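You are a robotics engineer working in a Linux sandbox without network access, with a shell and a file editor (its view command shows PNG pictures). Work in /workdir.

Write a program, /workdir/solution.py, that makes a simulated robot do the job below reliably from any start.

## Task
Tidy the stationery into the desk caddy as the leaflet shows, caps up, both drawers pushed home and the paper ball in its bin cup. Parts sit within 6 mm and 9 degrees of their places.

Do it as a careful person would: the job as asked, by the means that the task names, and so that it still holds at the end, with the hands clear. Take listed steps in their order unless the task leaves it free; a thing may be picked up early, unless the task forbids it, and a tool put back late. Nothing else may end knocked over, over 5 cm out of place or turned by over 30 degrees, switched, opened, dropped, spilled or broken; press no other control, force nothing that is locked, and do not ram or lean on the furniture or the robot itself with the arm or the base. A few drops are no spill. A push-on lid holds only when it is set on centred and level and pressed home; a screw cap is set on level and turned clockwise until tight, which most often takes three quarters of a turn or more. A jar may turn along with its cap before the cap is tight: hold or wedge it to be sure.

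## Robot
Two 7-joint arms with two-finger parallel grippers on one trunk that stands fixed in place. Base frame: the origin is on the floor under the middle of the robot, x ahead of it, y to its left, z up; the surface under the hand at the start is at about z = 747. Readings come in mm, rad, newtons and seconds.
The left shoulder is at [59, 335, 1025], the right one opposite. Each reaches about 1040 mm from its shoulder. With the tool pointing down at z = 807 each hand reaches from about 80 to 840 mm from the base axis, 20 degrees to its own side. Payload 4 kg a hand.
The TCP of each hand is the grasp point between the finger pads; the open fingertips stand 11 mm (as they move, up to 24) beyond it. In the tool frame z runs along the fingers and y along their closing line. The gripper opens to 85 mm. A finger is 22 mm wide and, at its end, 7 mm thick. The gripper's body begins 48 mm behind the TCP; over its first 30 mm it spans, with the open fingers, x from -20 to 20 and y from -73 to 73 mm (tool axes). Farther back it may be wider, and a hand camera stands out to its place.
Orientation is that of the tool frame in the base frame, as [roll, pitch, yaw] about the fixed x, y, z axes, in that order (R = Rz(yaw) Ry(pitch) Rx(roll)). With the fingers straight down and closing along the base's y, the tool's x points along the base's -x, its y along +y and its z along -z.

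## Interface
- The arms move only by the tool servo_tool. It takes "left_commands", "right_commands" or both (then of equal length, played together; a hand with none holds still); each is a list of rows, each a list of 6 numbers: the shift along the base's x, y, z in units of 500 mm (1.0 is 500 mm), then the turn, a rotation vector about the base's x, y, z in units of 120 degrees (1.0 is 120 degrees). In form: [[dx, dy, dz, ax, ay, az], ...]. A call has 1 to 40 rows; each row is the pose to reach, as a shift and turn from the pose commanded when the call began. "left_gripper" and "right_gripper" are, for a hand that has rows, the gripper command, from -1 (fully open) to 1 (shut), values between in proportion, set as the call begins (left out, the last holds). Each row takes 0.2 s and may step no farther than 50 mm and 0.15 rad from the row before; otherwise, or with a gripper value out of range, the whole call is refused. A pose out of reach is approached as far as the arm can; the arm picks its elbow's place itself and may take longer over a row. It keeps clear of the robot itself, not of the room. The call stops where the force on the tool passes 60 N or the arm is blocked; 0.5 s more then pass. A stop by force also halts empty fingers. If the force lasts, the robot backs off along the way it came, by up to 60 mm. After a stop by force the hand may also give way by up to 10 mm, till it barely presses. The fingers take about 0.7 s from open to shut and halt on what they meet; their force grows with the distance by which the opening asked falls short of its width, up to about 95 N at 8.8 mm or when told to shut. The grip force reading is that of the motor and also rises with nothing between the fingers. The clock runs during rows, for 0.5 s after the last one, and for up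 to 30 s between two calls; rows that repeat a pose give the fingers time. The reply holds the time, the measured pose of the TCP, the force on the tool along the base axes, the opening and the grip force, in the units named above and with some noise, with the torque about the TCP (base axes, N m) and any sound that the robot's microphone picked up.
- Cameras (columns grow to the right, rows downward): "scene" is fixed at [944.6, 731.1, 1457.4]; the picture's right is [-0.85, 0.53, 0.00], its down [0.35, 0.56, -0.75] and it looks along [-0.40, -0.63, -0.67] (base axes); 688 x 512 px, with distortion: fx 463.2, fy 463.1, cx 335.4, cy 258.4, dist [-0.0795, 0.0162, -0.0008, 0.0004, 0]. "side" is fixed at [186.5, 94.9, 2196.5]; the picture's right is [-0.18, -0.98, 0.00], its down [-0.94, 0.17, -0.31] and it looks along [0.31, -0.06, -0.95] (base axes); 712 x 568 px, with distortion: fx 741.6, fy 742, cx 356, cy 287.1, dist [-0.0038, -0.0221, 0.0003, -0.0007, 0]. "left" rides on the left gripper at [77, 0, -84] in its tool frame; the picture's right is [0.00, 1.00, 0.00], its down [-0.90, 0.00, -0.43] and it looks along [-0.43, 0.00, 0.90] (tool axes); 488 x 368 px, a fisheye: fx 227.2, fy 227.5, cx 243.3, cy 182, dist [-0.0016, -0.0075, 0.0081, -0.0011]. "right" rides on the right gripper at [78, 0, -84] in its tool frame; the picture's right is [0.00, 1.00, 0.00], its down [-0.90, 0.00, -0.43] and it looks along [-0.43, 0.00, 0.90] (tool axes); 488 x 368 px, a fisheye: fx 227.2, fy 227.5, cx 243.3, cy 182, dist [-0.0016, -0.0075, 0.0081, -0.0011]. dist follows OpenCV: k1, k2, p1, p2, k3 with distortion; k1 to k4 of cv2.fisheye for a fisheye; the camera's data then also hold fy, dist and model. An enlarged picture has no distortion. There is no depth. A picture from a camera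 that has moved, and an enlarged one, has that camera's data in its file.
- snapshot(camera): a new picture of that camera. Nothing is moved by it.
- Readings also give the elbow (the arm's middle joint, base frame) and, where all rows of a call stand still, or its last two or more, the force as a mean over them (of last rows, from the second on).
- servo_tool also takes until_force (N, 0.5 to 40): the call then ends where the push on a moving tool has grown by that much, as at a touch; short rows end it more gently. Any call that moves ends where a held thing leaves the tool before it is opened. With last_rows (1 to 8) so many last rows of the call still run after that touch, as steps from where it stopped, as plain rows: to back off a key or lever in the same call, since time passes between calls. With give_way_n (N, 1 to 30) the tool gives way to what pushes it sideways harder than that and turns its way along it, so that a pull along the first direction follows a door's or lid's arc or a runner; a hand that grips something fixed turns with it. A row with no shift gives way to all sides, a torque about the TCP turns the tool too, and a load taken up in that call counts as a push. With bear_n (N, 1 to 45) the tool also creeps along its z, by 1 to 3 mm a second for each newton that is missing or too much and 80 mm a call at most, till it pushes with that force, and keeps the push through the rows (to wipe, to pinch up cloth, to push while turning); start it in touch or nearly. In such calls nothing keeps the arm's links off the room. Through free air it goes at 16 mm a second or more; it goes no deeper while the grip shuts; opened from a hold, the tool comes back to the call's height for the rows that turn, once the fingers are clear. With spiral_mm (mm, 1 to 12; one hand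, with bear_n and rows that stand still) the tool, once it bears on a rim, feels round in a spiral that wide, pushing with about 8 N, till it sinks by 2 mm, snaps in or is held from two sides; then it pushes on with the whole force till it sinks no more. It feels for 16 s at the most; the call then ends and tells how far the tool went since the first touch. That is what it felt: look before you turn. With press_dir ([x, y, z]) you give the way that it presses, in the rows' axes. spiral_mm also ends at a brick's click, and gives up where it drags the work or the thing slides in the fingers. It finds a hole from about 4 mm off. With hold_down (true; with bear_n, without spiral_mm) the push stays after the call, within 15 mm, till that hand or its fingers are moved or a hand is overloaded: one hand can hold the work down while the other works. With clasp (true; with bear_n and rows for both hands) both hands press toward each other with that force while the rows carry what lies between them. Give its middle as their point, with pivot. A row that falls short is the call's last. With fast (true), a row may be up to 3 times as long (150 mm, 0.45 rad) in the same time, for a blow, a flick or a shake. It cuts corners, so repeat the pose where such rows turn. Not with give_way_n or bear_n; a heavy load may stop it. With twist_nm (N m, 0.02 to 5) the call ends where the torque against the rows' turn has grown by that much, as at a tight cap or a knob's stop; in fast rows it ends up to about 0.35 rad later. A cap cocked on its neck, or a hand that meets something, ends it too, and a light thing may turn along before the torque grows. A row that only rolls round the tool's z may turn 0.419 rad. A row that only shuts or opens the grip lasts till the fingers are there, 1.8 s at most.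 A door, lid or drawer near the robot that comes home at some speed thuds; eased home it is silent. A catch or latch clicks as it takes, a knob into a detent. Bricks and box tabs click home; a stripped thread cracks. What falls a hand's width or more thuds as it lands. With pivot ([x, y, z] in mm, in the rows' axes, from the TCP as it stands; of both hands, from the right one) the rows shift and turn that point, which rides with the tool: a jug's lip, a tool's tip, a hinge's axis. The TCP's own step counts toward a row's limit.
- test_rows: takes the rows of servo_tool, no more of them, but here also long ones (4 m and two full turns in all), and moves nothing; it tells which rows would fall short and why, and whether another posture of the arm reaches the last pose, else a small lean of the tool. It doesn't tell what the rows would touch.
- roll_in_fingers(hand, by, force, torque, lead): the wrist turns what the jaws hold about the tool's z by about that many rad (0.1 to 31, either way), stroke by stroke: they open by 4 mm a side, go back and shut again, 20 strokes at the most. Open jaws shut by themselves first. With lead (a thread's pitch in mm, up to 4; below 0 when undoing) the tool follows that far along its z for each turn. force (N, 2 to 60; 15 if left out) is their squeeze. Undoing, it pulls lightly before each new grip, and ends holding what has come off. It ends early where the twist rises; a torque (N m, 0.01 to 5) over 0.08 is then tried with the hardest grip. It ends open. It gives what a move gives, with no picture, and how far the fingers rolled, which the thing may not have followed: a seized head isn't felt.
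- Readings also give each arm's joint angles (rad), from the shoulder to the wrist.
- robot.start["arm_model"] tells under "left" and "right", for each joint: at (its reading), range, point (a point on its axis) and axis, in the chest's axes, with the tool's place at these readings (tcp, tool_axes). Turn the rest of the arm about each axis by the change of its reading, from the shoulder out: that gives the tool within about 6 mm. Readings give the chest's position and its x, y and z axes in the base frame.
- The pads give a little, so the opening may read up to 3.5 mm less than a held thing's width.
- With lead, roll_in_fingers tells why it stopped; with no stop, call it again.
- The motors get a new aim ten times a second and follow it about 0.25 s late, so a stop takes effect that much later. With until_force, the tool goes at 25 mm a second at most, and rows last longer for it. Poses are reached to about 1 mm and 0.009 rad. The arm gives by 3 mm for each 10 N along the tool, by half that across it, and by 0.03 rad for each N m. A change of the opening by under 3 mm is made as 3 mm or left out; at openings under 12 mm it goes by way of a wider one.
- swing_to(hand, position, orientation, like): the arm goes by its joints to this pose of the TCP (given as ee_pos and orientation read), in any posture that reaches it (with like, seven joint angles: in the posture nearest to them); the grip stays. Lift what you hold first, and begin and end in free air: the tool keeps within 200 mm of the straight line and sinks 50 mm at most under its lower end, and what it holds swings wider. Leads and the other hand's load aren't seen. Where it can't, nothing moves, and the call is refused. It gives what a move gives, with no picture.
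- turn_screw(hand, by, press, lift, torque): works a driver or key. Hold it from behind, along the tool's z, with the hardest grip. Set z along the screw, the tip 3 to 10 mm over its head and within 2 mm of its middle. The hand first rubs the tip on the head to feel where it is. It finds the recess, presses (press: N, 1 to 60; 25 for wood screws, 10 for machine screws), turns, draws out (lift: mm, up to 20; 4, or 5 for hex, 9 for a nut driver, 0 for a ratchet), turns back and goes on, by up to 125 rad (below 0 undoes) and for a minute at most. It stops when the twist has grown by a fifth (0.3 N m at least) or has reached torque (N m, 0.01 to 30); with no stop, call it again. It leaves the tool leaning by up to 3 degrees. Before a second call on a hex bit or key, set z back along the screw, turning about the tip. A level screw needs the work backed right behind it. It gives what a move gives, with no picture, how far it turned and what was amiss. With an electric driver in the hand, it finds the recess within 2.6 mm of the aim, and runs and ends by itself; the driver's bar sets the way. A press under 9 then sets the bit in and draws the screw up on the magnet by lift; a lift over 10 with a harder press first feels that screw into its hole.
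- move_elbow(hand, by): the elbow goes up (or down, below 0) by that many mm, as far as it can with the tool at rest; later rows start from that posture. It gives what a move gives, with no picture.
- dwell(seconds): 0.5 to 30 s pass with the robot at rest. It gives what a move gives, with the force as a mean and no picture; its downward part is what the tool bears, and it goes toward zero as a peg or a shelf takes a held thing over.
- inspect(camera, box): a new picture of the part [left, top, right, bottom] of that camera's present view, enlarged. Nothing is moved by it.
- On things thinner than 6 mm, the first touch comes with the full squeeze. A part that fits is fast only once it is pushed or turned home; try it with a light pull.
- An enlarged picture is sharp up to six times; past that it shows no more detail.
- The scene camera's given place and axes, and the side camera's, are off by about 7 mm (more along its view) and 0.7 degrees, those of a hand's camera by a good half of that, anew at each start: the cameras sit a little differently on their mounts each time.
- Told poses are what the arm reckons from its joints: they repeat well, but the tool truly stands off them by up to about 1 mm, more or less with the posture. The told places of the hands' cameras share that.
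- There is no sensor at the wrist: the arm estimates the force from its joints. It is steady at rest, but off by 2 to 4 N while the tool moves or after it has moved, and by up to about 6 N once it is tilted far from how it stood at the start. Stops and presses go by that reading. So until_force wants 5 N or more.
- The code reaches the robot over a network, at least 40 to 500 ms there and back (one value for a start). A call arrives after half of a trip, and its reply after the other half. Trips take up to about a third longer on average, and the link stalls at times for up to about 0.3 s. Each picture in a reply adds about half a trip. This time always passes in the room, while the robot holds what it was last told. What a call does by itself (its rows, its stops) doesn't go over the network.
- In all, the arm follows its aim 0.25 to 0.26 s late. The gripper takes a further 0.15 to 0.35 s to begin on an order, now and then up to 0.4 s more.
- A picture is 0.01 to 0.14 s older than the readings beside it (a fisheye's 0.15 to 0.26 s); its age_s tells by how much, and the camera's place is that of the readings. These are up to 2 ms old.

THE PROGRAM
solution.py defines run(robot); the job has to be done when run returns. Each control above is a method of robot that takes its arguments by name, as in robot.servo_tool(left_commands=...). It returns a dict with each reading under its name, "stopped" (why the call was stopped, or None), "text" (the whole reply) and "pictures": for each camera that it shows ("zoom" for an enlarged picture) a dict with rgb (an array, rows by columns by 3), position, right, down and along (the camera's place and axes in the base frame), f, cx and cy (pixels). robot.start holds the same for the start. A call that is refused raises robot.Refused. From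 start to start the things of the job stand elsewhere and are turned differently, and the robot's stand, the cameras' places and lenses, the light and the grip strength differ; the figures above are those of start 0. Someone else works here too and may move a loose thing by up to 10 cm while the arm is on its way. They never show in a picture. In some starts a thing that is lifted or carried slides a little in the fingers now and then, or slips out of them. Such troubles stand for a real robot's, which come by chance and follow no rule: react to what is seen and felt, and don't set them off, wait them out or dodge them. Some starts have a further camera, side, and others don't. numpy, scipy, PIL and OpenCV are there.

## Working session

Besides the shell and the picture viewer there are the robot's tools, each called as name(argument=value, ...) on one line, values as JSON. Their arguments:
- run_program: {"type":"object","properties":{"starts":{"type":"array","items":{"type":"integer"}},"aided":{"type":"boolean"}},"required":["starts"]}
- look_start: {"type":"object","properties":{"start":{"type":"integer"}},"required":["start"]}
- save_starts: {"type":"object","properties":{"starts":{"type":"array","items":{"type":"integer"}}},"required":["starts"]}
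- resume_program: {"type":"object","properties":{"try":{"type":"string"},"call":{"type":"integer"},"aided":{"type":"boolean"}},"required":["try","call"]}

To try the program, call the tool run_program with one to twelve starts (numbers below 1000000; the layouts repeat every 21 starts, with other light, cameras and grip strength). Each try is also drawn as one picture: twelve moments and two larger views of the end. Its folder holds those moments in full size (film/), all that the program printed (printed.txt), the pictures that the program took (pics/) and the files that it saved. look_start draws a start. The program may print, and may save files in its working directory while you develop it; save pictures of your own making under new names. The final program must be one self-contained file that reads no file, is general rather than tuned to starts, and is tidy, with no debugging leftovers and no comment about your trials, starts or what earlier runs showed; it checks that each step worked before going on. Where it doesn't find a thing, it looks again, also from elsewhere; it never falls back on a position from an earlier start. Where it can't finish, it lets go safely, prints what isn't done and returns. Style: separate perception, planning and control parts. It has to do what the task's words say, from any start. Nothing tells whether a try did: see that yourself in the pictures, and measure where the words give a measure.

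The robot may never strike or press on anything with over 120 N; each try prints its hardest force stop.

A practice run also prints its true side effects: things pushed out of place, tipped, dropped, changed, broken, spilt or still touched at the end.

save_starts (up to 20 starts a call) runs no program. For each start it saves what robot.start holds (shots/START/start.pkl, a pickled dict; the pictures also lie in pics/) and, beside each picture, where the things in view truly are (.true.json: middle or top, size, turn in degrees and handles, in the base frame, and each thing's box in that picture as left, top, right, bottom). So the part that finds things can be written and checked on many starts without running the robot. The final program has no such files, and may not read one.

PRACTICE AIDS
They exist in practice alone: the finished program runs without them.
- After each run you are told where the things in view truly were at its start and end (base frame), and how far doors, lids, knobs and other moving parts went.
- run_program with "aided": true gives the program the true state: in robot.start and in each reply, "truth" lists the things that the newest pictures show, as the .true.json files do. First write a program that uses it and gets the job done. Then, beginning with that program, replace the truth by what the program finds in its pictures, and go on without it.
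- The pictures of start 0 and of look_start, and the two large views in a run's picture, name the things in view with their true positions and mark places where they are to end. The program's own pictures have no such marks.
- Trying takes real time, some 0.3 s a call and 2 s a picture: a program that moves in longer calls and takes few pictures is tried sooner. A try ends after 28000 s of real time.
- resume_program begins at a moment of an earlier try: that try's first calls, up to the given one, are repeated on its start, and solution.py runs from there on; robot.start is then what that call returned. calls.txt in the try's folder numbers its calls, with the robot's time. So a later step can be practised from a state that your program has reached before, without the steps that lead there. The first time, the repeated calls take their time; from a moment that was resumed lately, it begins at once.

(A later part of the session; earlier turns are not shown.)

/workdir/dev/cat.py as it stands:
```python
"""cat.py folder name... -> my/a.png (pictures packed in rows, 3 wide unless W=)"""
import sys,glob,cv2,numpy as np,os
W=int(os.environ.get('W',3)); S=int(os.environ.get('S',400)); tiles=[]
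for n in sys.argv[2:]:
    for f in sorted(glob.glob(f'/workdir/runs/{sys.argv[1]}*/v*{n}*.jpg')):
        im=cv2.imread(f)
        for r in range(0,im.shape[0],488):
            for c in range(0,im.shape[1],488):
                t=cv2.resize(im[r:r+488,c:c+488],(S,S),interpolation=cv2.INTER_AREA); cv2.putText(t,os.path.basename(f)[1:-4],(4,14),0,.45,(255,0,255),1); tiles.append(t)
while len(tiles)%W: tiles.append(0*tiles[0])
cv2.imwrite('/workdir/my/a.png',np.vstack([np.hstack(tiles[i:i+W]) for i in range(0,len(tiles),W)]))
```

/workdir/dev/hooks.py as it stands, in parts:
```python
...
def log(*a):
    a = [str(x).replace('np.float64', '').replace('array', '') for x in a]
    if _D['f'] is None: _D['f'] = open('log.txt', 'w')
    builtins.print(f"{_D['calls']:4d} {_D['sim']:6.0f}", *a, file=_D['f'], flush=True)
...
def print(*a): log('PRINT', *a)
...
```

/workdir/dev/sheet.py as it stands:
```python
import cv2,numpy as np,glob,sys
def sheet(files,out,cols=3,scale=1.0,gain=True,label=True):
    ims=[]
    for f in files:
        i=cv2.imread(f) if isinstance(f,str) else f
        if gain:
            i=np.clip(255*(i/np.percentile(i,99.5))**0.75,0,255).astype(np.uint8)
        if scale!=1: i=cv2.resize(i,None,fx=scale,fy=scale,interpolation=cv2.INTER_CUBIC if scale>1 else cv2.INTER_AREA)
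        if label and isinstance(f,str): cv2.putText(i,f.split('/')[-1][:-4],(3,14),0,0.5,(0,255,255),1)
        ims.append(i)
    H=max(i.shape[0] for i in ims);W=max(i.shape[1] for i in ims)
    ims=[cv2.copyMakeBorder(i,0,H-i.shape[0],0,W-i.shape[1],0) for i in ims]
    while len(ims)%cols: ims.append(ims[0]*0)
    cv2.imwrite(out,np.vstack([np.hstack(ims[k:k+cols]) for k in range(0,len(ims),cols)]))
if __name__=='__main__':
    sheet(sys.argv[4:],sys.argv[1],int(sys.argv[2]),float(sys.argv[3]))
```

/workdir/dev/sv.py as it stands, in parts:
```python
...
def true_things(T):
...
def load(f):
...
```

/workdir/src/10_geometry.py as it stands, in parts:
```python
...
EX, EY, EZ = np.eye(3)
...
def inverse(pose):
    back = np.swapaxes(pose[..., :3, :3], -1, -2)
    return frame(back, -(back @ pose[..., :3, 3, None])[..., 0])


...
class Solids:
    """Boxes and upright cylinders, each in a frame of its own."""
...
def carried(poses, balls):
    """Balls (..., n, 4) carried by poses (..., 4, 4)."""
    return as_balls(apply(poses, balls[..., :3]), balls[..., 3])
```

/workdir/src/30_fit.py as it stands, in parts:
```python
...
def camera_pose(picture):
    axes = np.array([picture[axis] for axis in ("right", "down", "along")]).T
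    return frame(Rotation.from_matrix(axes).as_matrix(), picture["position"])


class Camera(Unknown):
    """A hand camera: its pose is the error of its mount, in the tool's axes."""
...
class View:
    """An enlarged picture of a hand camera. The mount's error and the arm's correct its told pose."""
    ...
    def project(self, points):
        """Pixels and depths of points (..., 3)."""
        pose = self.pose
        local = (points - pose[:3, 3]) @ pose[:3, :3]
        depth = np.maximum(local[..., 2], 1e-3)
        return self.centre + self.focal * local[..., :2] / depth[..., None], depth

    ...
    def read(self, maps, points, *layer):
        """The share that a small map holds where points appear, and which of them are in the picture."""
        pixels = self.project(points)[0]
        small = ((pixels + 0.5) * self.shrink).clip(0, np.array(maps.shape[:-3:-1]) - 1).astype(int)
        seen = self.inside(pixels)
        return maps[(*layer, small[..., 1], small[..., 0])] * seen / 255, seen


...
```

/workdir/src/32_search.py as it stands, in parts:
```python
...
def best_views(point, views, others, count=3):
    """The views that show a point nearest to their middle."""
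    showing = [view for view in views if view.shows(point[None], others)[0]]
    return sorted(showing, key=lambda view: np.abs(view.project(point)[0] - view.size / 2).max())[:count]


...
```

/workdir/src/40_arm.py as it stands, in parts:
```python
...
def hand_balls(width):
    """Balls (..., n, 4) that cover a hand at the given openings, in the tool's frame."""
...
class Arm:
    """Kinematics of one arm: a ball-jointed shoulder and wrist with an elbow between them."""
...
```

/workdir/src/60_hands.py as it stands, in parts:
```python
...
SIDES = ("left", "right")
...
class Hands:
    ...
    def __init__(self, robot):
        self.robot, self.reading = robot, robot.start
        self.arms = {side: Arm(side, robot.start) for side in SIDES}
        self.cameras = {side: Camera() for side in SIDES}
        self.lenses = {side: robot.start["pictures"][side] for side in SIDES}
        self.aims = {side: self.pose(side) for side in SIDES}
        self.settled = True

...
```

View /workdir/my/a.png

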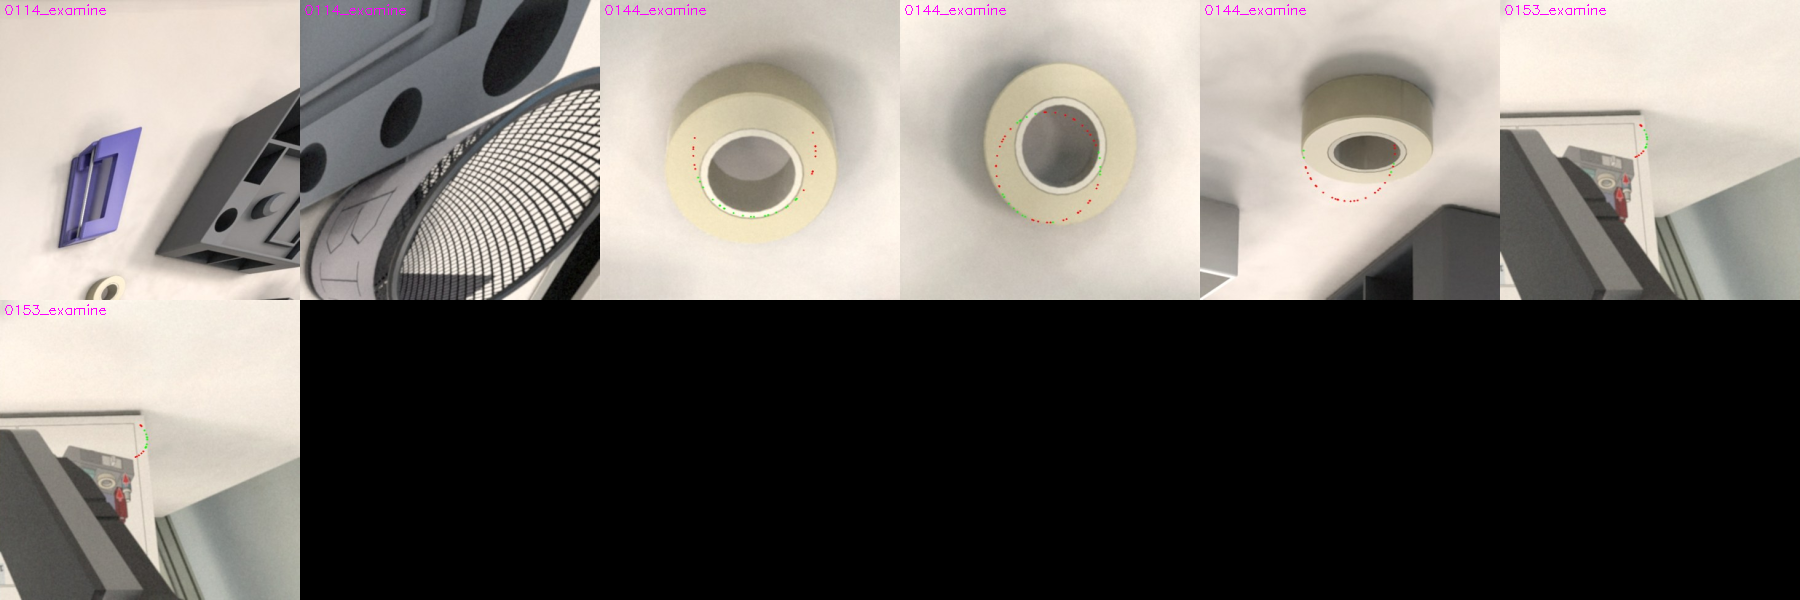

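```bash
cd /workdir && ls runs/017_start66/pics | wc -l; ls runs/017_start66/pics | head -8; ls runs/017_start66/pics | tail -3; cat runs/017_start66/pics/$(ls runs/017_start66/pics | grep zoom.json | head -1); echo; du -sh runs; df -h . | tail -1; cat dev/sv.py; cat dev/t_search.py | head -40; grep -hE 'tiles paper|examine paper' runs/01[57]*/log.txt | grep -v '\[3[89]' | cut -c12-110 | head -50
```

```text
736
000_left.json
000_left.png
000_right.json
000_right.png
000_scene.json
000_scene.png
000_side.json
000_side.png
994_zoom.png
998_zoom.json
998_zoom.png
{"position": [479.7, 89.4, 1229.8], "right": [-0.0032, -1.0, -0.0012], "down": [-0.9835, 0.003, 0.1813], "along": [-0.1813, 0.0018, -0.9835], "f": 403.6, "cx": 241.7, "cy": 427.0, "age_s": 0.228}
1.3G	runs
/dev/vda        252G  2.9G   79G   4% /
exec(open('/workdir/dev/lib.py').read())
from sheet import sheet
SURVEYS=sorted(glob.glob('/workdir/runs/01[01]_start*/views.pkl'))
KINDS={k.name:k for st in leaflet_steps() for k in st}; KINDS['caddy']=Kind('caddy',caddy_shape())
def survey_truth(V):
    seen=[]
    for v in V:
        for t in v['truth'] or []:
            if not any(u['name']==t['name'] and u['centre']==t['centre'] for u in seen): seen.append(t)
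    return seen
NAMES={'desk caddy':'caddy','pocket punch':'punch','pocket stapler':'stapler','sticky tape':'tape'}
def true_things(T):
    c=[t for t in T if t['name']=='desk caddy'][0]; s=c['size'][0]/263.5
    Z=np.mean([t['foot_top_z'][0] for t in T if t['name'] in('pocket punch','pocket stapler','memo block','staple box')]); out={}
    dr=sorted([t for t in T if t['name']=='clip drawer'],key=lambda t:t['centre'][1])
    mk=sorted([t for t in T if t['name']=='board marker'],key=lambda t:t['yaw'])
    for t in T:
        if 'leaflet' in t['name'] or 'flap' in t['name']: continue
        n=NAMES.get(t['name'],t['name']); R=turn(EZ,np.radians(t['yaw'])); p=np.r_[t['centre'][:2],Z]
        if n=='clip drawer': n='black drawer' if t is dr[0] else 'grey drawer'
        if n=='caddy': p=p-R[:,0]*42*s+[0,0,t['centre'][2]-48.2*s-Z]
        if n=='board marker':
            n='green marker' if t is mk[0] else 'orange marker'; R=R@turn(EX,-np.pi/2); p=p+EZ*8.3*s-R[:,2]*63.4*s
        out[n]=Thing(KINDS[n],frame(R,p),s)
    return out,Z,s

def load(f):
    V=pickle.load(open(f,'rb')); T=survey_truth(V); th,Z,s=true_things(T)
    cams={h:Camera() for h in('left','right')}
    for v in V: v['v']=View(v['pic'],v['tool'][v['hand']],cams[v['hand']],NOBALLS,500)
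    tiles=[v['v'] for v in V if v['tag']=='tile']
    for h,c in cams.items(): c.white=np.median(np.concatenate([v.image[::8,::8].reshape(-1,3) for v in tiles if v.camera is c]),0)
    L=[t for t in T if 'leaflet' in t['name']][0]
    return V,th,Z,s,cams,tiles,L
exec(open('/workdir/dev/sv.py').read())
def flat(t): return doubt([5,5,.7],[.2,.2,6])
for f in SURVEYS[int(sys.argv[1]):int(sys.argv[2])]:
    V,th,Z,s,cams,tiles,L=load(f); t0=time.time()
    leaf=find_leaflet(tiles,750); lo,hi=(300,-720),(980,700)
    c=Thing(KINDS['caddy']); P=sightings(c,tiles,leaf,lo,hi,750,[EZ]); res=[]
    for p in P[:3]:
        g=Thing(c.kind,p); vs=[v for v in tiles if v.shows(g.middle[None],leaf)[0]]
        fit([g],vs,{g:doubt(10,[.5,.5,3],.03)}|{v.error:doubt(2,.3) for v in vs},leaf,reaches=(8,5,3,1.5)); res.append((grade(g,vs,leaf),g))
        for v in vs: v.error=Unknown()
    c=max(res,key=lambda r:r[0])[1]
    print(f[-12:-10],'caddy',[round(r[0],2) for r in res],np.round(gap(c.pose,th['caddy'].pose),1),round(c.scale/s,3),round(time.time()-t0,1))
    big=[t for n,t in th.items() if n in('caddy','punch','memo block','staple box','stapler')]
    fit(big,tiles,{m:doubt(3,.4) for m in cams.values()},leaf,reaches=(6,4,2,1.5))
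    others=leaf+th['caddy'].solids(1); line=''
    for n in ['punch','stapler','memo block','staple box','paste stick','green marker','orange marker','black drawer','tape','grey drawer','correction fluid','paper ball']:
        t=Thing(KINDS[n],None,s); t0=time.time()
        P=sightings(t,tiles,others,lo,hi,Z,t.kind.ups[:1]); res=[]; t1=time.time()-t0
        for p in P:
            g=Thing(t.kind,p,s); vs=best_views(g.middle,tiles,others,4)
            fit([g],vs,{g:flat(g)},others,reaches=(4,2,1.2)); d,a=likeness_gap(g,g.pose,th[n].pose); res.append((grade(g,vs,others),d,a,g))
        good=[r for r in res if r[1]<5 and r[2]<12]; bad=[r for r in res if r[1]>25]; fl=[r for r in res if r[1]<25 and r[2]>12]
        m=lambda x:f'{max(r[0] for r in x):.2f}'[1:] if x else '---'
        line+=f" {n[:5]} {m(good)}/{m(fl)}/{m(bad)} {t1:.0f}s"
        if res: others=others+max(res,key=lambda r:r[0])[3].solids(1)
    print('  ',line,flush=True)
 tiles paper ball 0.67 | err [-1.85  0.69  0.81] dyaw 73 tilt 0
 examine paper ball False [(0.56)] | err [-0.72 -2.52  1.54] dyaw 74 tilt 0
 examine paper ball True [(0.71)] | err [-1.02  0.37  1.45] dyaw 73 tilt 0
 examine paper ball True [(0.6)] | err [-0.12 -3.07  1.02] dyaw 72 tilt 0
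 examine paper ball True [(0.58)] | err [-1.52 -0.11  1.3 ] dyaw 84 tilt 0
 examine paper ball True [(0.7)] | err [0.17 0.91 0.55] dyaw 19 tilt 20
 examine paper ball True [(0.65)] | err [ 2.04 -1.03 -0.37] dyaw 32 tilt 20
 tiles paper ball 0.63 | err [-1.48  1.27  1.26] dyaw 116 tilt 0
 examine paper ball False [(0.75)] | err [-1.49  3.35  1.28] dyaw 116 tilt 0
 examine paper ball True [(0.66)] | err [-0.08  0.16  1.05] dyaw 115 tilt 0
 examine paper ball True [(0.68)] | err [-1.82 -1.71  0.63] dyaw 95 tilt 0
 examine paper ball True [(0.73)] | err [0.49 0.07 0.59] dyaw 95 tilt 0
 examine paper ball False [(0.68)] | err [0.47 1.27 1.24] dyaw 117 tilt 0
 examine paper ball True [(0.61)] | err [2.35 0.92 0.61] dyaw 67 tilt 20
 tiles paper ball 0.78 | err [-0.76  0.36  1.  ] dyaw 102 tilt 0
 examine paper ball False [(0.69)] | err [-0.96 -0.19  0.64] dyaw 103 tilt 0
 examine paper ball True [(0.73)] | err [1.41 0.46 0.43] dyaw 108 tilt 0
 examine paper ball True [(0.62)] | err [-0.95  1.25  0.35] dyaw 108 tilt 0
 examine paper ball True [(0.76)] | err [ 1.25 -0.07 -1.26] dyaw -116 tilt 20
 tiles paper ball 0.55 | err [0.27 1.4  1.73] dyaw 111 tilt 0
 examine paper ball False [(0.6)] | err [0.84 0.06 1.27] dyaw 106 tilt 0
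 examine paper ball True [(0.56)] | err [-0.61 -2.83  1.46] dyaw 106 tilt 0
 examine paper ball True [(0.61)] | err [3.42 0.8  1.15] dyaw 122 tilt 0
 examine paper ball True [(0.62)] | err [-0.85 -2.71 -1.1 ] dyaw -178 tilt 33
 tiles paper ball 0.7 | err [-0.5  -0.63 -0.14] dyaw 86 tilt 0
 examine paper ball False [(0.64)] | err [-0.69  0.64 -1.72] dyaw 86 tilt 0
 examine paper ball True [(0.73)] | err [ 1.05 -0.36 -1.65] dyaw 82 tilt 0
 examine paper ball True [(0.62)] | err [0.18 0.25 1.85] dyaw 2 tilt 84
 tiles paper ball 0.59 | err [ 1.42  1.43 -0.89] dyaw 133 tilt 0
 examine paper ball False [(0.57)] | err [ 1.93  0.6  -1.67] dyaw 129 tilt 0
 examine paper ball True [(0.67)] | err [ 1.84  0.27 -1.99] dyaw 128 tilt 0
 examine paper ball True [(0.61)] | err [ 2.21  0.72 -3.35] dyaw 124 tilt 0
 examine paper ball True [(0.46)] | err [2.51 1.88 2.19] dyaw -169 tilt 90
 tiles paper ball 0.47 | err [ 70.17 388.96   0.29] dyaw 129 tilt 0
 examine paper ball False [(0.28)] | err [ 69.55 390.11  -0.73] dyaw 129 tilt 0
 examine paper ball False [(0.27)] | err [ 69.78 390.49  -1.44] dyaw 131 tilt 0
 examine paper ball False [(0.25)] | err [ 68.68 389.31   0.27] dyaw 124 tilt 0
 examine paper ball False [(0.14)] | err [142.76  78.21  43.42] dyaw 131 tilt 0
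 examine paper ball False [(0.19)] | err [137.56 100.39  42.65] dyaw 132 tilt 0
 examine paper ball False [(0.16)] | err [138.47  94.87  52.15] dyaw 132 tilt 0
 tiles paper ball 0.48 | err [-2.81  1.2   2.03] dyaw 80 tilt 0
 examine paper ball False [(0.54)] | err [0.51 1.86 0.89] dyaw 74 tilt 0
 examine paper ball True [(0.65)] | err [-0.53  1.82  0.35] dyaw 82 tilt 0
 examine paper ball True [(0.65)] | err [-0.37  1.32 -0.62] dyaw 82 tilt 0
 examine paper ball True [(0.62)] | err [-0.68  1.06  2.94] dyaw 123 tilt 132
 tiles paper ball 0.64 | err [-0.78  1.19  0.54] dyaw 102 tilt 0
 examine paper ball False [(0.62)] | err [ 0.    0.93 -0.99] dyaw 107 tilt 0
 examine paper ball True [(0.7)] | err [ 1.49  0.2  -1.21] dyaw 113 tilt 0
 examine paper ball True [(0.74)] | err [ 1.79 -0.09 -1.22] dyaw 107 tilt 0
 examine paper ball True [(0.65)] | err [-0.2   0.54 -1.07] dyaw 104 tilt 0
```

```bash
cd /workdir && cat dev/lib.py; cat > dev/rv.py <<'E'
"""views rebuilt from a run's pics"""
exec(open('/workdir/dev/sv.py').read())
import json,re,os
RUNS=sorted(glob.glob('/workdir/runs/01[57]_start*'))+sorted(d for d in glob.glob('/workdir/runs/0[2-9]*') if glob.glob(d+'/state0[012]*'))
class Run:
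    def __init__(s,d):
        s.d=d=glob.glob('/workdir/runs/'+os.path.basename(d)+'*')[0]; s.n=int(d.split('start')[1]); s.st=st=pickle.load(open(sorted(glob.glob(d+'/state*'))[0],'rb'))
        s.cams={h:Camera() for h in SIDES}
        for h,c in s.cams.items(): c.pose,c.white=st['cams'][h]
        s.nums=sorted(int(os.path.basename(f).split('_')[0]) for f in glob.glob(d+'/pics/*_zoom.png'))
        s.leaflet=Solids(*st['leaflet']); s.level=st['level']; s.scale=st['things'][0][1]
        s.arms={h:Arm(h,dict(st['start'],pictures=st['pictures'])) for h in SIDES}
        T=[]
        for f in glob.glob(f'/workdir/shots/{s.n%21}/pics/*.true.json'):
            j=json.load(open(f)); j=j if isinstance(j,list) else j['things']
            T+=[t for t in j if not any(u['name']==t['name'] and u['centre']==t['centre'] for u in T)]
        s.true,s.Z,s.s=true_things(T)
    def pic(s,n):
        p=json.load(open(f'{s.d}/pics/{n:03d}_zoom.json')); p['rgb']=cv2.imread(f'{s.d}/pics/{n:03d}_zoom.png')[:,:,::-1].copy(); return p
    def view(s,n,side=None,dist=500,at=None):
        p=s.pic(n); side=side or ('left' if p['position'][1]>0 else 'right'); tool=camera_pose(p)@inverse(s.arms[side].camera)
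        if at is not None: dist=np.linalg.norm(np.subtract(p['position'],at))
        return View(p,tool,s.cams[side],carried(tool,hand_balls(85.0)),dist)
    def tiles(s): return [s.view(n,SIDES[i>=6]) for i,n in enumerate(s.nums[:12])]
E
cat > /tmp/b.py <<'E'
exec(open('/workdir/dev/rv.py').read())
rows=[]
for d in RUNS:
    r=Run(d); T=r.tiles(); b=r.true['paper ball']; row=[]
    for v in (best_views(b.middle,T,Solids(),3)*3)[:3]:
        u=v.project(b.middle)[0]; row.append(cv2.resize(cv2.getRectSubPix(v.image,(56,56),tuple(u)),(168,168),interpolation=cv2.INTER_CUBIC)*1.4)
    rows.append(np.vstack(row))
cv2.imwrite('/workdir/my/a.png',np.hstack(rows).clip(0,255).astype(np.uint8)[:,:,::-1]); print(RUNS, v.size, v.focal)
E
OMP_NUM_THREADS=1 python3 /tmp/b.py
```

```text
import sys,glob,pickle,os,time
sys.path.insert(0,'/workdir/dev')
_parts=sorted(glob.glob('/workdir/src/*.py'))
for _p in _parts: exec(compile(open(_p).read(),_p,'exec'))
np.set_printoptions(precision=2,suppress=True,linewidth=170)
def draw(view,things,others=Solids(),k=1,gain=True):
    im=view.image[:,:,::-1].copy()
    if gain: im=255*(im/np.percentile(im,99.5)).clip(0,1)**0.7
    im=cv2.resize(im.astype(np.uint8),None,fx=k,fy=k,interpolation=cv2.INTER_CUBIC)
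    for t in things:
        m=Match(t,view,sum((u.solids(1.0) for u in things if u is not t),others),3)
        if not len(m.points): continue
        near=(m.strength*np.exp(-0.5*(m.offsets/np.maximum(1,.45*m.fineness)[:,None])**2)).max(1)
        for p,n in zip(m.pixels,near): cv2.circle(im,tuple(int(round(x*16)) for x in (p+.5)*k-.5),14,(0,255,0) if n>0.4 else (0,0,255),-1,cv2.LINE_AA,4)
    return im
def fitdims(build,x0,things,views,doubts,prior=2.0,rounds=(3,2,1.2,.8,.5,.5),free=None):
    """alternate pose fits and Gauss-Newton on the shape's dimensions (dict name->value)"""
    x=dict(x0); names=[n for n in x if free is None or n in free]
    cols={};count=len(names)
    for u,d in doubts.items(): cols[u]=slice(count,count+d.shape[1]); count+=d.shape[1]
    change=np.zeros(count)
    for reach in rounds:
      for it in range(3):
        sh=build(x); alts=[build({**x,n:x[n]+1e-4}) for n in names]
        N=np.eye(count); b=-change.copy()
        for t in things:
          t.shape=sh
          for v in views:
            w=max(.7,.5*reach*v.focal/v.project(t.pose[:3,3])[1]); m=Match(t,v,Solids(),2.5*w)
            if len(m.points)<4: continue
            world,miss,wt=m.pull(w); g=m.gradient(world); rows=np.zeros((len(world),count))
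            for u,blk in _effects(m,world):
                if u in doubts: rows[:,cols[u]]=blk@doubts[u]
            for i,a in enumerate(alts):
                if len(a.edges)!=len(sh.edges): continue
                t.shape=a; p=outline(t,v.pose[:3,3])[0][m.index]; t.shape=sh
                rows[:,i]=np.sum(g*((p-m.points)@t.pose[:3,:3].T*t.scale),1)/1e-4*prior
            wt=wt/(0.5+w**2+(0.4*m.fineness)**2); N+=rows.T@(rows*wt[:,None]); b+=rows.T@(wt*miss)
        st=np.linalg.solve(N,b); change+=st
        for i,n in enumerate(names): x[n]+=st[i]*prior
        for u,d in doubts.items():
            mv=d@st[cols[u]]; u.pose,u.scale=nudged(u.pose,mv[:6]),u.scale*(1+mv[6])
    for t in things: t.shape=build(x)
    sd=np.sqrt(np.diag(np.linalg.inv(N)))[:len(names)]*prior
    print(' '.join(f'{n}={x[n]:.2f}'+(f'(±{e:.1f})' if e>0.15 else '') for n,e in zip(names,sd)))
    return x
class T0(Unknown):
    def __init__(s,shape,pose,scale): Unknown.__init__(s,pose,scale); s.shape=shape
    def solids(s,grow=0.): return s.shape.solids.placed(s.pose,s.scale,grow)
NOBALLS=np.zeros((0,4))Traceback (most recent call last):
  File "/tmp/b.py", line 7, in <module>
    rows.append(np.vstack(row))
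                ~~~~~~~~~^^^^^
    return _nx.concatenate(arrs, 0, dtype=dtype, casting=casting)
           ~~~~~~~~~~~~~~~^^^^^^^^^^^^^^^^^^^^^^^^^^^^^^^^^^^^^^^
ValueError: need at least one array to concatenate
```

```bash
cd /workdir && cat > /tmp/c.py <<'E'
exec(open('/workdir/dev/rv.py').read())
for d in RUNS:
    r=Run(d); print(d[-12:], r.nums[:13], r.true['paper ball'].middle, [len(best_views(r.true['paper ball'].middle,r.tiles(),Solids(),3))])
print([r.pic(n)['position'] for n in r.nums[:13]])
E
OMP_NUM_THREADS=1 python3 /tmp/c.py
```

```text
/015_start64 [] [ 559.   -262.    772.33] [0]
/015_start74 [] [ 651.   -134.    773.27] [0]
/015_start76 [] [ 547.   -270.    758.21] [0]
/015_start83 [] [ 520.   -159.    770.97] [0]
/017_start63 [8, 12, 15, 19, 24, 28, 36, 40, 43, 47, 52, 56, 61] [ 671.   -244.    762.36] [3]
/017_start65 [8, 12, 15, 19, 24, 28, 36, 40, 43, 47, 52, 56, 60] [ 653.   -360.    762.15] [2]
/017_start66 [8, 12, 15, 19, 24, 28, 34, 38, 42, 45, 50, 54, 59] [ 521.   -237.    757.46] [3]
/017_start67 [8, 11, 15, 18, 23, 27, 33, 37, 40, 44, 49, 53, 57] [ 637.   -416.    765.79] [2]
/017_start69 [8, 12, 15, 19, 24, 28, 34, 38, 42, 45, 50, 54, 58] [ 578.   -208.    774.42] [2]
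/017_start79 [8, 11, 15, 19, 24, 28, 36, 39, 43, 47, 52, 56, 63] [ 677.   -283.    769.85] [3]
[[479.9, 88.8, 1229.9], [720.0, 89.4, 1230.3], [720.1, 280.0, 1229.9], [720.0, 470.2, 1230.3], [480.2, 280.2, 1229.5], [480.1, 470.6, 1230.2], [480.8, -90.0, 1230.3], [720.2, -89.9, 1230.1], [720.3, -279.9, 1230.1], [720.8, -469.7, 1230.2], [480.0, -280.2, 1230.4], [479.6, -470.5, 1230.8], [613.7, -193.0, 1076.7]]
```

```bash
cd /workdir && ls runs/015_start64 | grep -v '^v\|^state'; ls runs/015_start64/pics | head -3; mkdir -p keep; cat > dev/keep.sh <<'E'
# keep.sh NNN : keep a run's pictures (they get pruned) and print the log digest
cd /workdir/runs; for d in $1_*; do [ -d ../keep/$d ] || cp -r $d ../keep/$d; echo "== $d"; grep -E 'SETBACK|REFUSED|JAM|NOT HOME|HAUL|END|blocker|search|Trace|Error|PRINT (Not|All|Giv)|SOUND' $d/log.txt | sed 's/ dyaw.*//' | cut -c1-150 | head -${2:-22}; done
E
sh dev/keep.sh 017 >/dev/null; sed -i "s#^RUNS=.*#RUNS=sorted(d for d in glob.glob('/workdir/keep/0*') if glob.glob(d+'/state0[012]*'))#; s#glob.glob('/workdir/runs/'+os#glob.glob('/workdir/keep/'+os#" dev/rv.py; OMP_NUM_THREADS=1 python3 /tmp/b.py
```

```text
calls.txt
film.png
log.txt
printed.txt
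solution.py
['/workdir/keep/017_start63', '/workdir/keep/017_start65', '/workdir/keep/017_start66', '/workdir/keep/017_start67', '/workdir/keep/017_start69', '/workdir/keep/017_start79'] [488 488] 403.6ls: cannot access 'runs/015_start64/pics': No such file or directory
```

View /workdir/my/a.png

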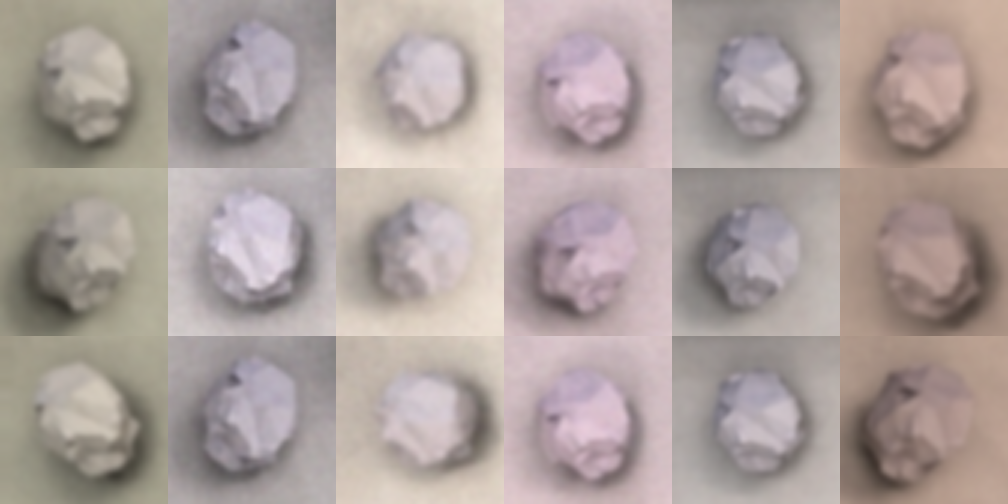

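```bash
cd /workdir && cat > /tmp/b.py <<'E'
exec(open('/workdir/dev/rv.py').read())
ims=[]
def blue(v): s=cv2.blur(v.small,(3,3)); return np.log(s[...,2]/s[...,:2].mean(-1))
sets=[(r.tiles(),r.true) for r in map(Run,RUNS)]+[(x[5],x[1]) for x in map(load,SURVEYS[:6])]
for T,true in sets:
    out=[]
    for n in ('paper ball','correction fluid','grey drawer'):
      b=true[n]; o=[]
      for v in best_views(b.middle,T,Solids(),2):
        u=v.project(b.middle+(30*EZ if 'fluid' in n else 0))[0]*v.shrink; B=blue(v); y,x=np.indices(B.shape); d=np.hypot(x-u[0],y-u[1]); m=np.median(B)
        o.append(f"{np.percentile(B[d<(4 if 'fluid' in n else 10)]-m,[15,85])}"+(f" ring{np.percentile(B[(d>18)&(d<26)]-m,[85])} med {m:.2f}" if 'ball' in n else ''))
      out.append(' '.join(o))
    print(' | '.join(out))
    v=best_views(true['paper ball'].middle,T,Solids(),1)[0]; ims.append(cv2.resize((128+(blue(v)-np.median(blue(v)))*1200).clip(0,255).astype(np.uint8),(330,330)))
cv2.imwrite('/workdir/my/a.png',np.vstack([np.hstack(ims[:6]),np.hstack(ims[6:12])]))
E
OMP_NUM_THREADS=1 python3 /tmp/b.py
```

```text
[0.03 0.06] ring[-0.] med 0.00 [0.03 0.07] ring[0.] med 0.00 | [0.01 0.02] [0.02 0.03] | [0.02 0.04] [0.01 0.11]
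[0.04 0.06] ring[0.01] med 0.02 [0.03 0.06] ring[0.01] med 0.02 | [0.02 0.04] [0.03 0.04] | [0.02 0.05] [0.01 0.04]
[0.05 0.1 ] ring[0.] med 0.02 [0.05 0.09] ring[0.01] med 0.02 | [0.03 0.05] [0.02 0.04] | [0.02 0.05] [0.03 0.06]
[0.03 0.07] ring[0.01] med 0.02 [0.03 0.08] ring[0.01] med 0.02 | [0.04 0.05] [0.02 0.03] | [0.01 0.03] [0.   0.03]
[0.04 0.1 ] ring[0.01] med 0.02 [0.04 0.1 ] ring[0.] med 0.02 | [0.03 0.04] [0.04 0.04] | [0.03 0.18] [0.02 0.05]
[0.04 0.06] ring[0.] med 0.02 [0.04 0.07] ring[0.01] med 0.02 | [0.02 0.03] [0.02 0.03] | [0.   0.12] [0.02 0.04]
[0.01 0.05] ring[0.05] med 0.00 [0.   0.05] ring[0.07] med -0.00 | [-0.01  0.02] [0.   0.03] | [0.02 0.04] [0.04 0.16]
[0.04 0.07] ring[0.01] med 0.01 [0.04 0.07] ring[0.01] med 0.01 | [-0.01  0.03] [0.04 0.04] | [0.   0.05] [-0.01  0.03]
[0.04 0.09] ring[0.01] med 0.02 [0.04 0.09] ring[0.02] med 0.02 | [0.01 0.04] [0.04 0.05] | [0.01 0.03] [0.02 0.07]
[0.04 0.1 ] ring[0.02] med 0.03 [0.04 0.09] ring[0.01] med 0.03 | [0.05 0.06] [0.05 0.06] | [0.02 0.04] [0.01 0.04]
[0.04 0.05] ring[0.06] med 0.02 [0.04 0.06] ring[0.06] med 0.01 | [0.02 0.04] [0.02 0.06] | [0.05 0.13] [0.08 0.14]
[0.03 0.05] ring[0.] med 0.03 [0.04 0.06] ring[0.01] med 0.03 | [0.01 0.01] [0.   0.01] | [-0.    0.03] [-0.01  0.03]
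```

View /workdir/my/a.png

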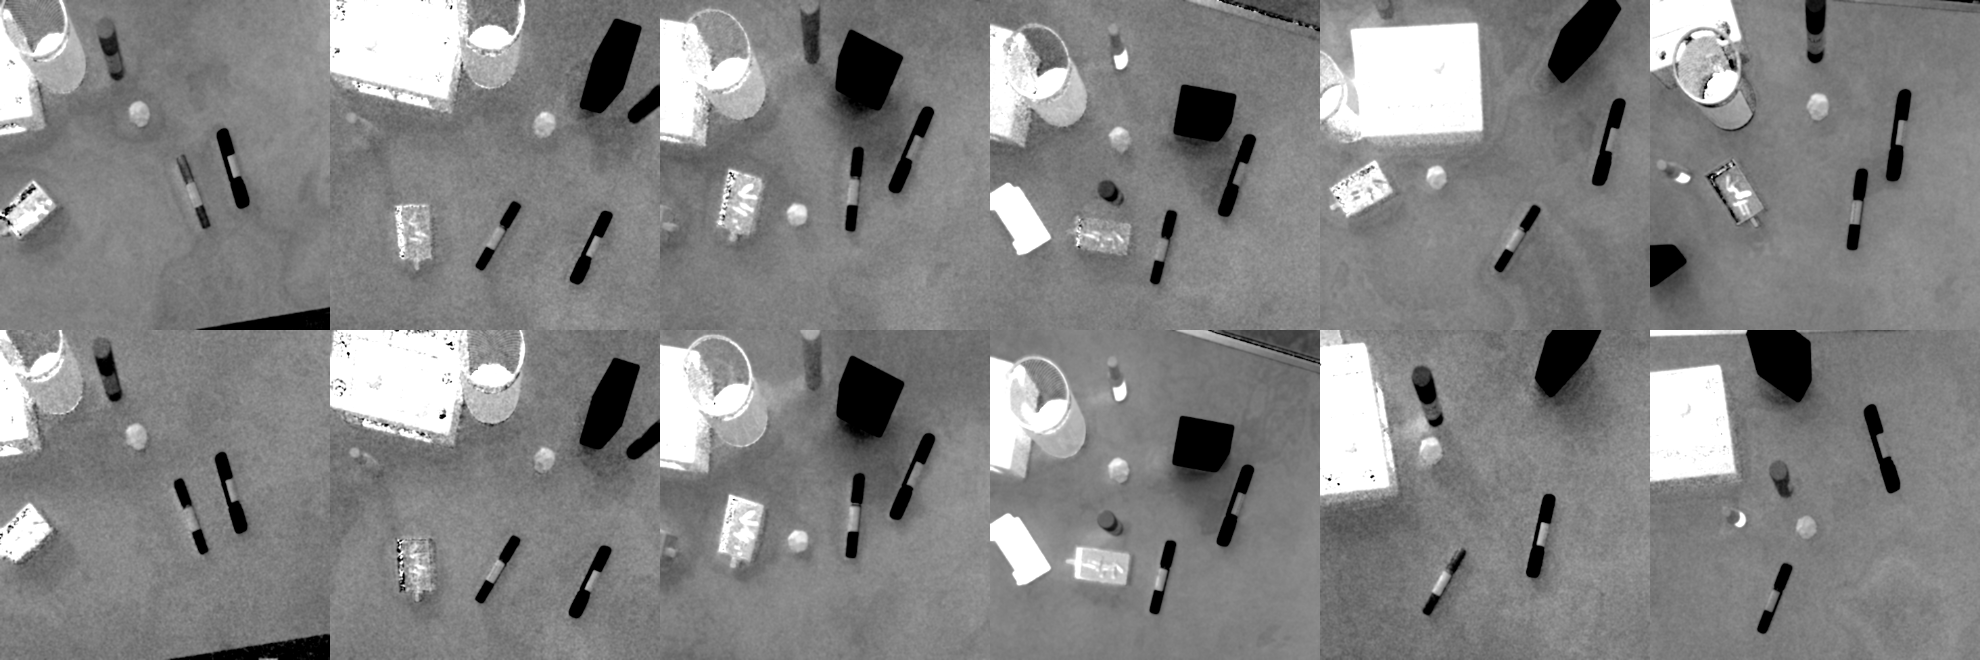

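```bash
cd /workdir && awk '$1>=268 && $1<=345' runs/017_start66/log.txt | grep -v swing | cut -c1-170; grep -E '^ *(465|412) .*glance' runs/017_start{66,79}/log.txt | cut -c1-170
```

```text
 269    535 glance black drawer 0.76 0.4 0.4 | err [ 0.49 -1.03 -0.3 ] dyaw -0 tilt 0
 270    539    line  r 14 [ 14.27  -3.62 -52.92] [ 500.2 -134.8  765. ] F [0.1, 0.1, 0.7] w 66.2 0.1  
 271    541    line  r 1 [0. 0. 0.] [ 500.2 -134.7  765.4] F [0.0, 0.1, 1.1] w 56.9 17.0 53.8 
 272    542    line  r 5 [-0.11  0.24 45.07] [ 500.9 -134.6  811.1] F [-0.2, 2.2, -1.3] w 56.9 16.7  
 274    544 held black drawer 0.66 [ 0.22 -0.21 -1.07 -0.05  0.28  0.01] False | err [ 0.73 -1.   -0.77] dyaw -0 tilt 0
 274    544 plan black drawer 0.5 r15/w56@[607. -24. 772.]out40 rt 471
 277    550    line  r 5 [ -0.12  -0.22 -69.95] [535.9 -14.6 772.3] F [-0.4, 1.4, -1.1] w 56.9 16.8  
 280    551 held black drawer 0.74 [-0.12  0.35  0.87 -0.16 -0.25 -0.09] 0.56 | err [ 0.63 -1.1  -0.44] dyaw -0 tilt 1
 281    554    line  r 1 [ 1.94 -0.7  -1.23] [538.1 -15.5 771.2] F [0.3, 0.4, 0.2] w 56.9 17.0  
 284    555 held black drawer 0.73 [-0.21  0.06 -0.15 -0.    0.01  0.  ] 0.58 | err [ 0.63 -0.94 -0.69] dyaw -0 tilt 1
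 284    555 miss  14.1 [-70.49   9.9    0.01  -0.17  -0.13   0.17] 
 285    558    line  r 3 [11.17 -1.53  0.05] [548.9 -16.7 771.7] F [1.8, -0.1, -1.1] w 56.9 17.0  
 288    560 held black drawer 0.73 [ 0.15 -0.24 -0.17 -0.03 -0.06 -0.01] 0.54 | err [ 0.55 -0.37 -0.36] dyaw -0 tilt 1
 288    560 miss  5.0 [-60.75  13.53   1.43  -0.14  -0.14   0.03] 
 289    563    line  r 2 [ 1.14 -5.01 -1.1 ] [550.4 -21.5 770.7] F [-0.1, -1.3, -0.4] w 56.9 17.0  
 292    564 held black drawer 0.72 [-0.16  0.6  -0.35  0.03 -0.    0.02] 0.54 | err [ 0.89 -0.58 -0.71] dyaw -0 tilt 1
 292    564 miss  3.1 [-59.49   8.99   0.26  -0.07  -0.15   0.1 ] 
 293    568    line  r 7 [10.11 -1.64  0.05] [561. -23. 771.] F [0.9, 3.7, -0.8] w 56.9 16.9  
 296    570 held black drawer 0.7 [-0.06 -0.67  0.2   0.01 -0.3   0.05] 0.54 | err [ 1.29 -0.83 -0.37] dyaw -0 tilt 0
 296    570 miss  0.0 [-56.32   9.92   0.36   0.17  -0.22  -1.5 ] 
 296    570 JAM  0.0 
 297    573    line  r 2 [-4.91 -3.15  0.08] [556.  -25.9 770.8] F [0.3, -0.8, -0.9] w 56.9 17.4  
 298    574    line  r 1 [ 1.89 -0.37 -0.03] [557.  -26.8 770.2] F [-0.6, -0.6, -0.6] w 56.9 17.2  
 301    575 held black drawer 0.72 [0.35 0.26 0.14 0.09 0.13 0.02] 0.56 | err [ 0.77 -0.67 -0.09] dyaw 0 tilt 0
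 301    575 miss  3.8 [-60.37   8.28  -0.22   0.19   0.01  -1.17] 
 302    578    line  r 1 [ 0.07 -2.99 -0.17] [557.6 -28.9 770.1] F [0.5, 1.5, -2.7] w 56.9 17.1  
 305    580 held black drawer 0.72 [-0.21 -0.36  0.06 -0.17  0.12 -0.06] 0.56 | err [ 1.25 -0.53 -0.16] dyaw 0 tilt 1
 305    580 miss  3.4 [-60.12   6.45  -0.3   -0.29   0.21  -0.16] 
 306    584    line  r 7 [10.26 -1.12  0.  ] [567.6 -30.4 770.6] F [-0.7, -0.2, 1.9] w 56.9 17.4  
 309    585 held black drawer 0.72 [ 0.86  0.12 -0.07  0.03 -0.26  0.13] 0.55 | err [ 1.06 -0.91 -0.64] dyaw 0 tilt 0
 309    585 miss  -0.8 [-56.     5.75  -0.01   0.24  -0.3   -1.64] 
 309    585 JAM  -0.8 
 310    588    line  r 2 [-6.  -1.9  0.4] [562.4 -33.1 771.4] F [3.2, 0.4, -1.7] w 56.9 17.4  
 311    589    line  r 1 [ 1.8   0.07 -0.18] [563.3 -32.5 770.7] F [1.5, 0.9, -0.7] w 56.9 17.0  
 314    590 held black drawer 0.72 [-0.41  0.04 -0.12  0.15  0.14 -0.13] 0.58 | err [ 1.41 -1.11 -0.95] dyaw -0 tilt 0
 314    590 miss  4.5 [-61.47   3.9   -0.58  -0.07   0.35  -0.71] 
 315    595    line  r 8 [11.01 -1.15  0.39] [574.5 -33.6 771.1] F [0.2, 2.1, -2.2] w 56.9 16.7  
 318    596 held black drawer 0.74 [ 0.22  0.2   0.56 -0.   -0.21 -0.  ] 0.57 | err [ 1.83 -0.63 -0.86] dyaw 0 tilt 0
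 318    596 miss  -4.8 [-51.92   7.86   0.83   0.33  -0.16  -1.11] 
 318    596 entered  -4.8 
 319    601    line  r 13 [47.87 -8.11 -0.77] [622.6 -41.2 771.3] F [-0.4, 2.4, 1.8] w 56.9 16.8  
 320    603    line  r 5 [ 4.45 -0.38 -0.29] [627.3 -41.4 771.1] F [-0.9, 2.0, 2.9] w 56.9 17.2  
 323    605 held black drawer 0.58 [ 0.44 -0.31 -0.28  0.06 -0.22 -0.16] 0.66 | err [ 2.04 -1.09 -1.14] dyaw 0 tilt 1
 323    605 miss  -59.3 [ 2.22 -0.1  -0.41  0.   -0.34 -0.79] 
 324    608    line  r 1 [0. 0. 0.] [626.5 -42.8 770. ] F [1.0, 1.6, -1.0] w 65.9 0.1 65.8 
 325    610    line  r 7 [-14.31  -0.46  52.67] [612.9 -42.5 822.9] F [1.1, 0.5, -0.2] w 65.9 0.0  
 326    612    line  r 1 [0. 0. 0.] [612.8 -42.6 822.3] F [1.1, 0.5, -0.2] w 0.0 50.3 0.0 
 327    613    line  r 1 [ 0.01 -0.27  9.16] [612.7 -42.9 831.9] F [1.7, 0.7, -1.2] w 0.0 51.2  
 333    631    line  r 3 [  0.01   0.13 -30.04] [572.8 -36.9 780.3] F [0.9, -1.0, 1.0] w 0.0 50.5  
 334    634    line  r 12 [46.9  -1.48 -0.08] [619.3 -37.9 780. ] F [-0.3, 0.3, -0.2] w 0.0 50.6  
 335    637    line  r 7 [ 5.14 -0.28  0.05] [624.1 -38.  780.1] F [-2.0, 0.3, 1.2] w 0.0 50.1  
 336    638    line  r 2 [-14.48   0.34   0.04] [610.5 -38.  780.3] F [-0.4, 1.6, -1.0] w 0.0 50.4  
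 337    639    line  r 3 [ 0.28 -0.01 30.07] [610.8 -38.1 810.7] F [-0.4, 0.1, -2.4] w 0.0 50.4  
 340    643    line  r 1 [ 0.11 -0.47  9.78] [610.3 -38.8 819.7] F [-0.6, 1.2, -2.3] w 0.0 50.7  
 344    651 drawer black drawer [0.2 0.6 0.1] 0.5 | err [-0.24 -0.32 -0.9 ] dyaw 0 tilt 0
 344    651 DONE black drawer [0.2 0.6 0.1] | err [-0.24 -0.32 -0.9 ] dyaw 0 tilt 0
 344    651 CHECKPOINT staple box rt 575 cpu 99
runs/017_start66/log.txt: 465    873 glance punch 0.06 0.5 0.7 | err [-48.28 -26.28   0.19] dyaw 1 tilt 0
runs/017_start79/log.txt: 412    694 glance black drawer 0.09 0.5 0.9 | err [-51.35  52.31   0.43] dyaw -0 tilt 0
```

```bash
cd /workdir && awk '$1>=205 && $1<=268' runs/017_start66/log.txt | grep -v swing | cut -c1-150 | sed 's/ dyaw.*//' | grep -vE 'glance (t|p|s|o|g|m|b)'; W=6 S=330 python3 dev/cat.py 017_start66 0284 0296 0314
```

```text
 207    429    line  r 14 [  4.4   13.52 -53.  ] [507.2 -12.5 764.6] F [1.7, 1.0, -1.9] w 66.2 0.1  
 208    430    line  r 1 [0. 0. 0.] [507.1 -12.5 765. ] F [1.7, 1.1, -1.8] w 56.9 18.1 53.8 
 209    432    line  r 5 [ 0.05  0.07 45.43] [507.6 -12.7 810.4] F [2.6, 0.9, -1.7] w 56.9 17.3  
 211    433 held grey drawer 0.64 [-0.24  0.66 -0.82  1.4  -0.8  -0.09] False | err [ 0.14  0.44 -1.58]
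 211    433 plan grey drawer 0.6 r13/w56@[617.  35. 773.]out40 rt 387
 214    443    line  r 5 [  0.1    0.01 -70.03] [546.6  45.1 772.6] F [-0.6, 0.6, -2.2] w 56.9 18.0  
 217    444 held grey drawer 0.76 [-1.18 -0.22  1.46  0.53  1.69 -0.08] 0.6 | err [ 1.05 -0.09 -0.95]
 218    447    line  r 1 [ 0.17  0.61 -2.08] [546.7  45.6 771. ] F [0.1, 0.0, 0.0] w 56.9 17.8  
 221    448 held grey drawer 0.75 [-0.03  0.14 -0.3  -0.06  0.03 -0.01] 0.62 | err [ 0.4  -0.42 -0.71]
 221    448 miss  14.2 [-70.46  10.37  -0.21   0.01  -0.13  -0.09] 
 222    451    line  r 3 [10.97 -1.8   0.31] [557.8  43.4 771.2] F [-0.3, -1.7, 0.7] w 56.9 17.4  
 225    452 held grey drawer 0.77 [-0.18  0.29  0.04 -0.03 -0.11  0.11] 0.66 | err [ 0.25 -0.4  -0.54]
 225    452 miss  3.1 [-59.58   8.57  -0.08  -0.07  -0.1   -0.1 ] 
 226    456    line  r 7 [10.1  -1.77  0.06] [567.9  41.4 771.1] F [-0.4, 0.5, -1.4] w 56.9 17.1  
 229    458 held grey drawer 0.76 [ 1.7  -0.52  0.07 -0.09 -0.2  -0.09] 0.66 | err [ 2.    0.18 -0.57]
 229    458 miss  -8.9 [-47.73   6.08  -0.08  -0.12  -0.28  -0.14] 
 229    458 entered  -8.9 
 230    462    line  r 12 [43.91 -5.91  0.08] [612.2  35.5 771.9] F [-0.3, 0.7, -0.6] w 56.9 17.4  
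 231    464    line  r 5 [ 4.33 -0.55 -0.16] [615.8  35.5 771.4] F [-1.2, 1.9, -2.0] w 56.9 17.7  
 234    465 held grey drawer 0.63 [ 0.22  0.09 -0.13 -0.11 -0.11 -0.06] 0.76 | err [ 2.03 -0.6  -0.62]
 234    465 miss  -57.2 [ 0.18 -0.03 -0.15 -0.1  -0.01 -0.11] 
 235    468    line  r 1 [0. 0. 0.] [616.   35.4 771.5] F [-0.7, 1.5, -2.5] w 65.9 0.0 65.8 
 236    470    line  r 7 [-13.98   1.9   53.33] [602.3  36.8 824.9] F [1.1, -0.3, -2.3] w 65.9 0.0  
 237    473    line  r 1 [0. 0. 0.] [602.5  36.7 824.4] F [1.0, -0.8, -2.3] w 0.0 48.1 0.0 
 238    474    line  r 1 [ 0.32 -0.34  9.64] [602.1  36.6 834.8] F [-0.6, 1.5, -2.4] w 0.0 47.9  
 241    479    line  r 2 [  0.12  -0.05 -29.98] [562.3  47.1 780.8] F [1.0, -0.8, 0.1] w 0.0 48.9  
 242    483    line  r 13 [48.27 -6.89 -0.12] [610.4  40.  780. ] F [1.0, -0.4, -0.3] w 0.0 48.7  
 243    485    line  r 7 [ 4.96 -0.64  0.11] [615.   40.  780.6] F [-0.2, -0.2, 0.1] w 0.0 48.8  
 244    486    line  r 2 [-14.18   1.9   -0.07] [601.6  41.6 780.8] F [-0.6, 1.5, -1.3] w 0.0 48.3  
 245    488    line  r 3 [ 0.36  0.03 30.3 ] [601.5  41.6 809.6] F [-0.8, 0.5, -1.5] w 0.0 48.6  
 248    492    line  r 1 [-0.07  0.    9.36] [601.2  41.1 820. ] F [-1.4, 2.0, -1.7] w 0.0 48.1  
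 252    501 drawer grey drawer [1.  0.7 0.3] 0.64 | err [-1.06 -0.1  -0.61]
 252    501 DONE grey drawer [1.  0.7 0.3] | err [-1.06 -0.1  -0.61]
 252    501 CHECKPOINT black drawer rt 443 cpu 87
 258    513 examine black drawer True [(0.66)] | err [ 0.49 -1.03 -0.3 ]
 259    513 glance caddy 0.77 1.9 0.1 | err [-0.8  -0.61 -0.26]
 261    513 plan black drawer 0.9 r15/w56@[ 500. -135.  765.] > r15/w56@[607. -25. 772.]out40 rt 455
 262    518    line  r 1 [0. 0. 0.] [510.1 -66.7 894.9] F [0.2, 1.2, -0.4] w 66.2 0.1 65.8 
```

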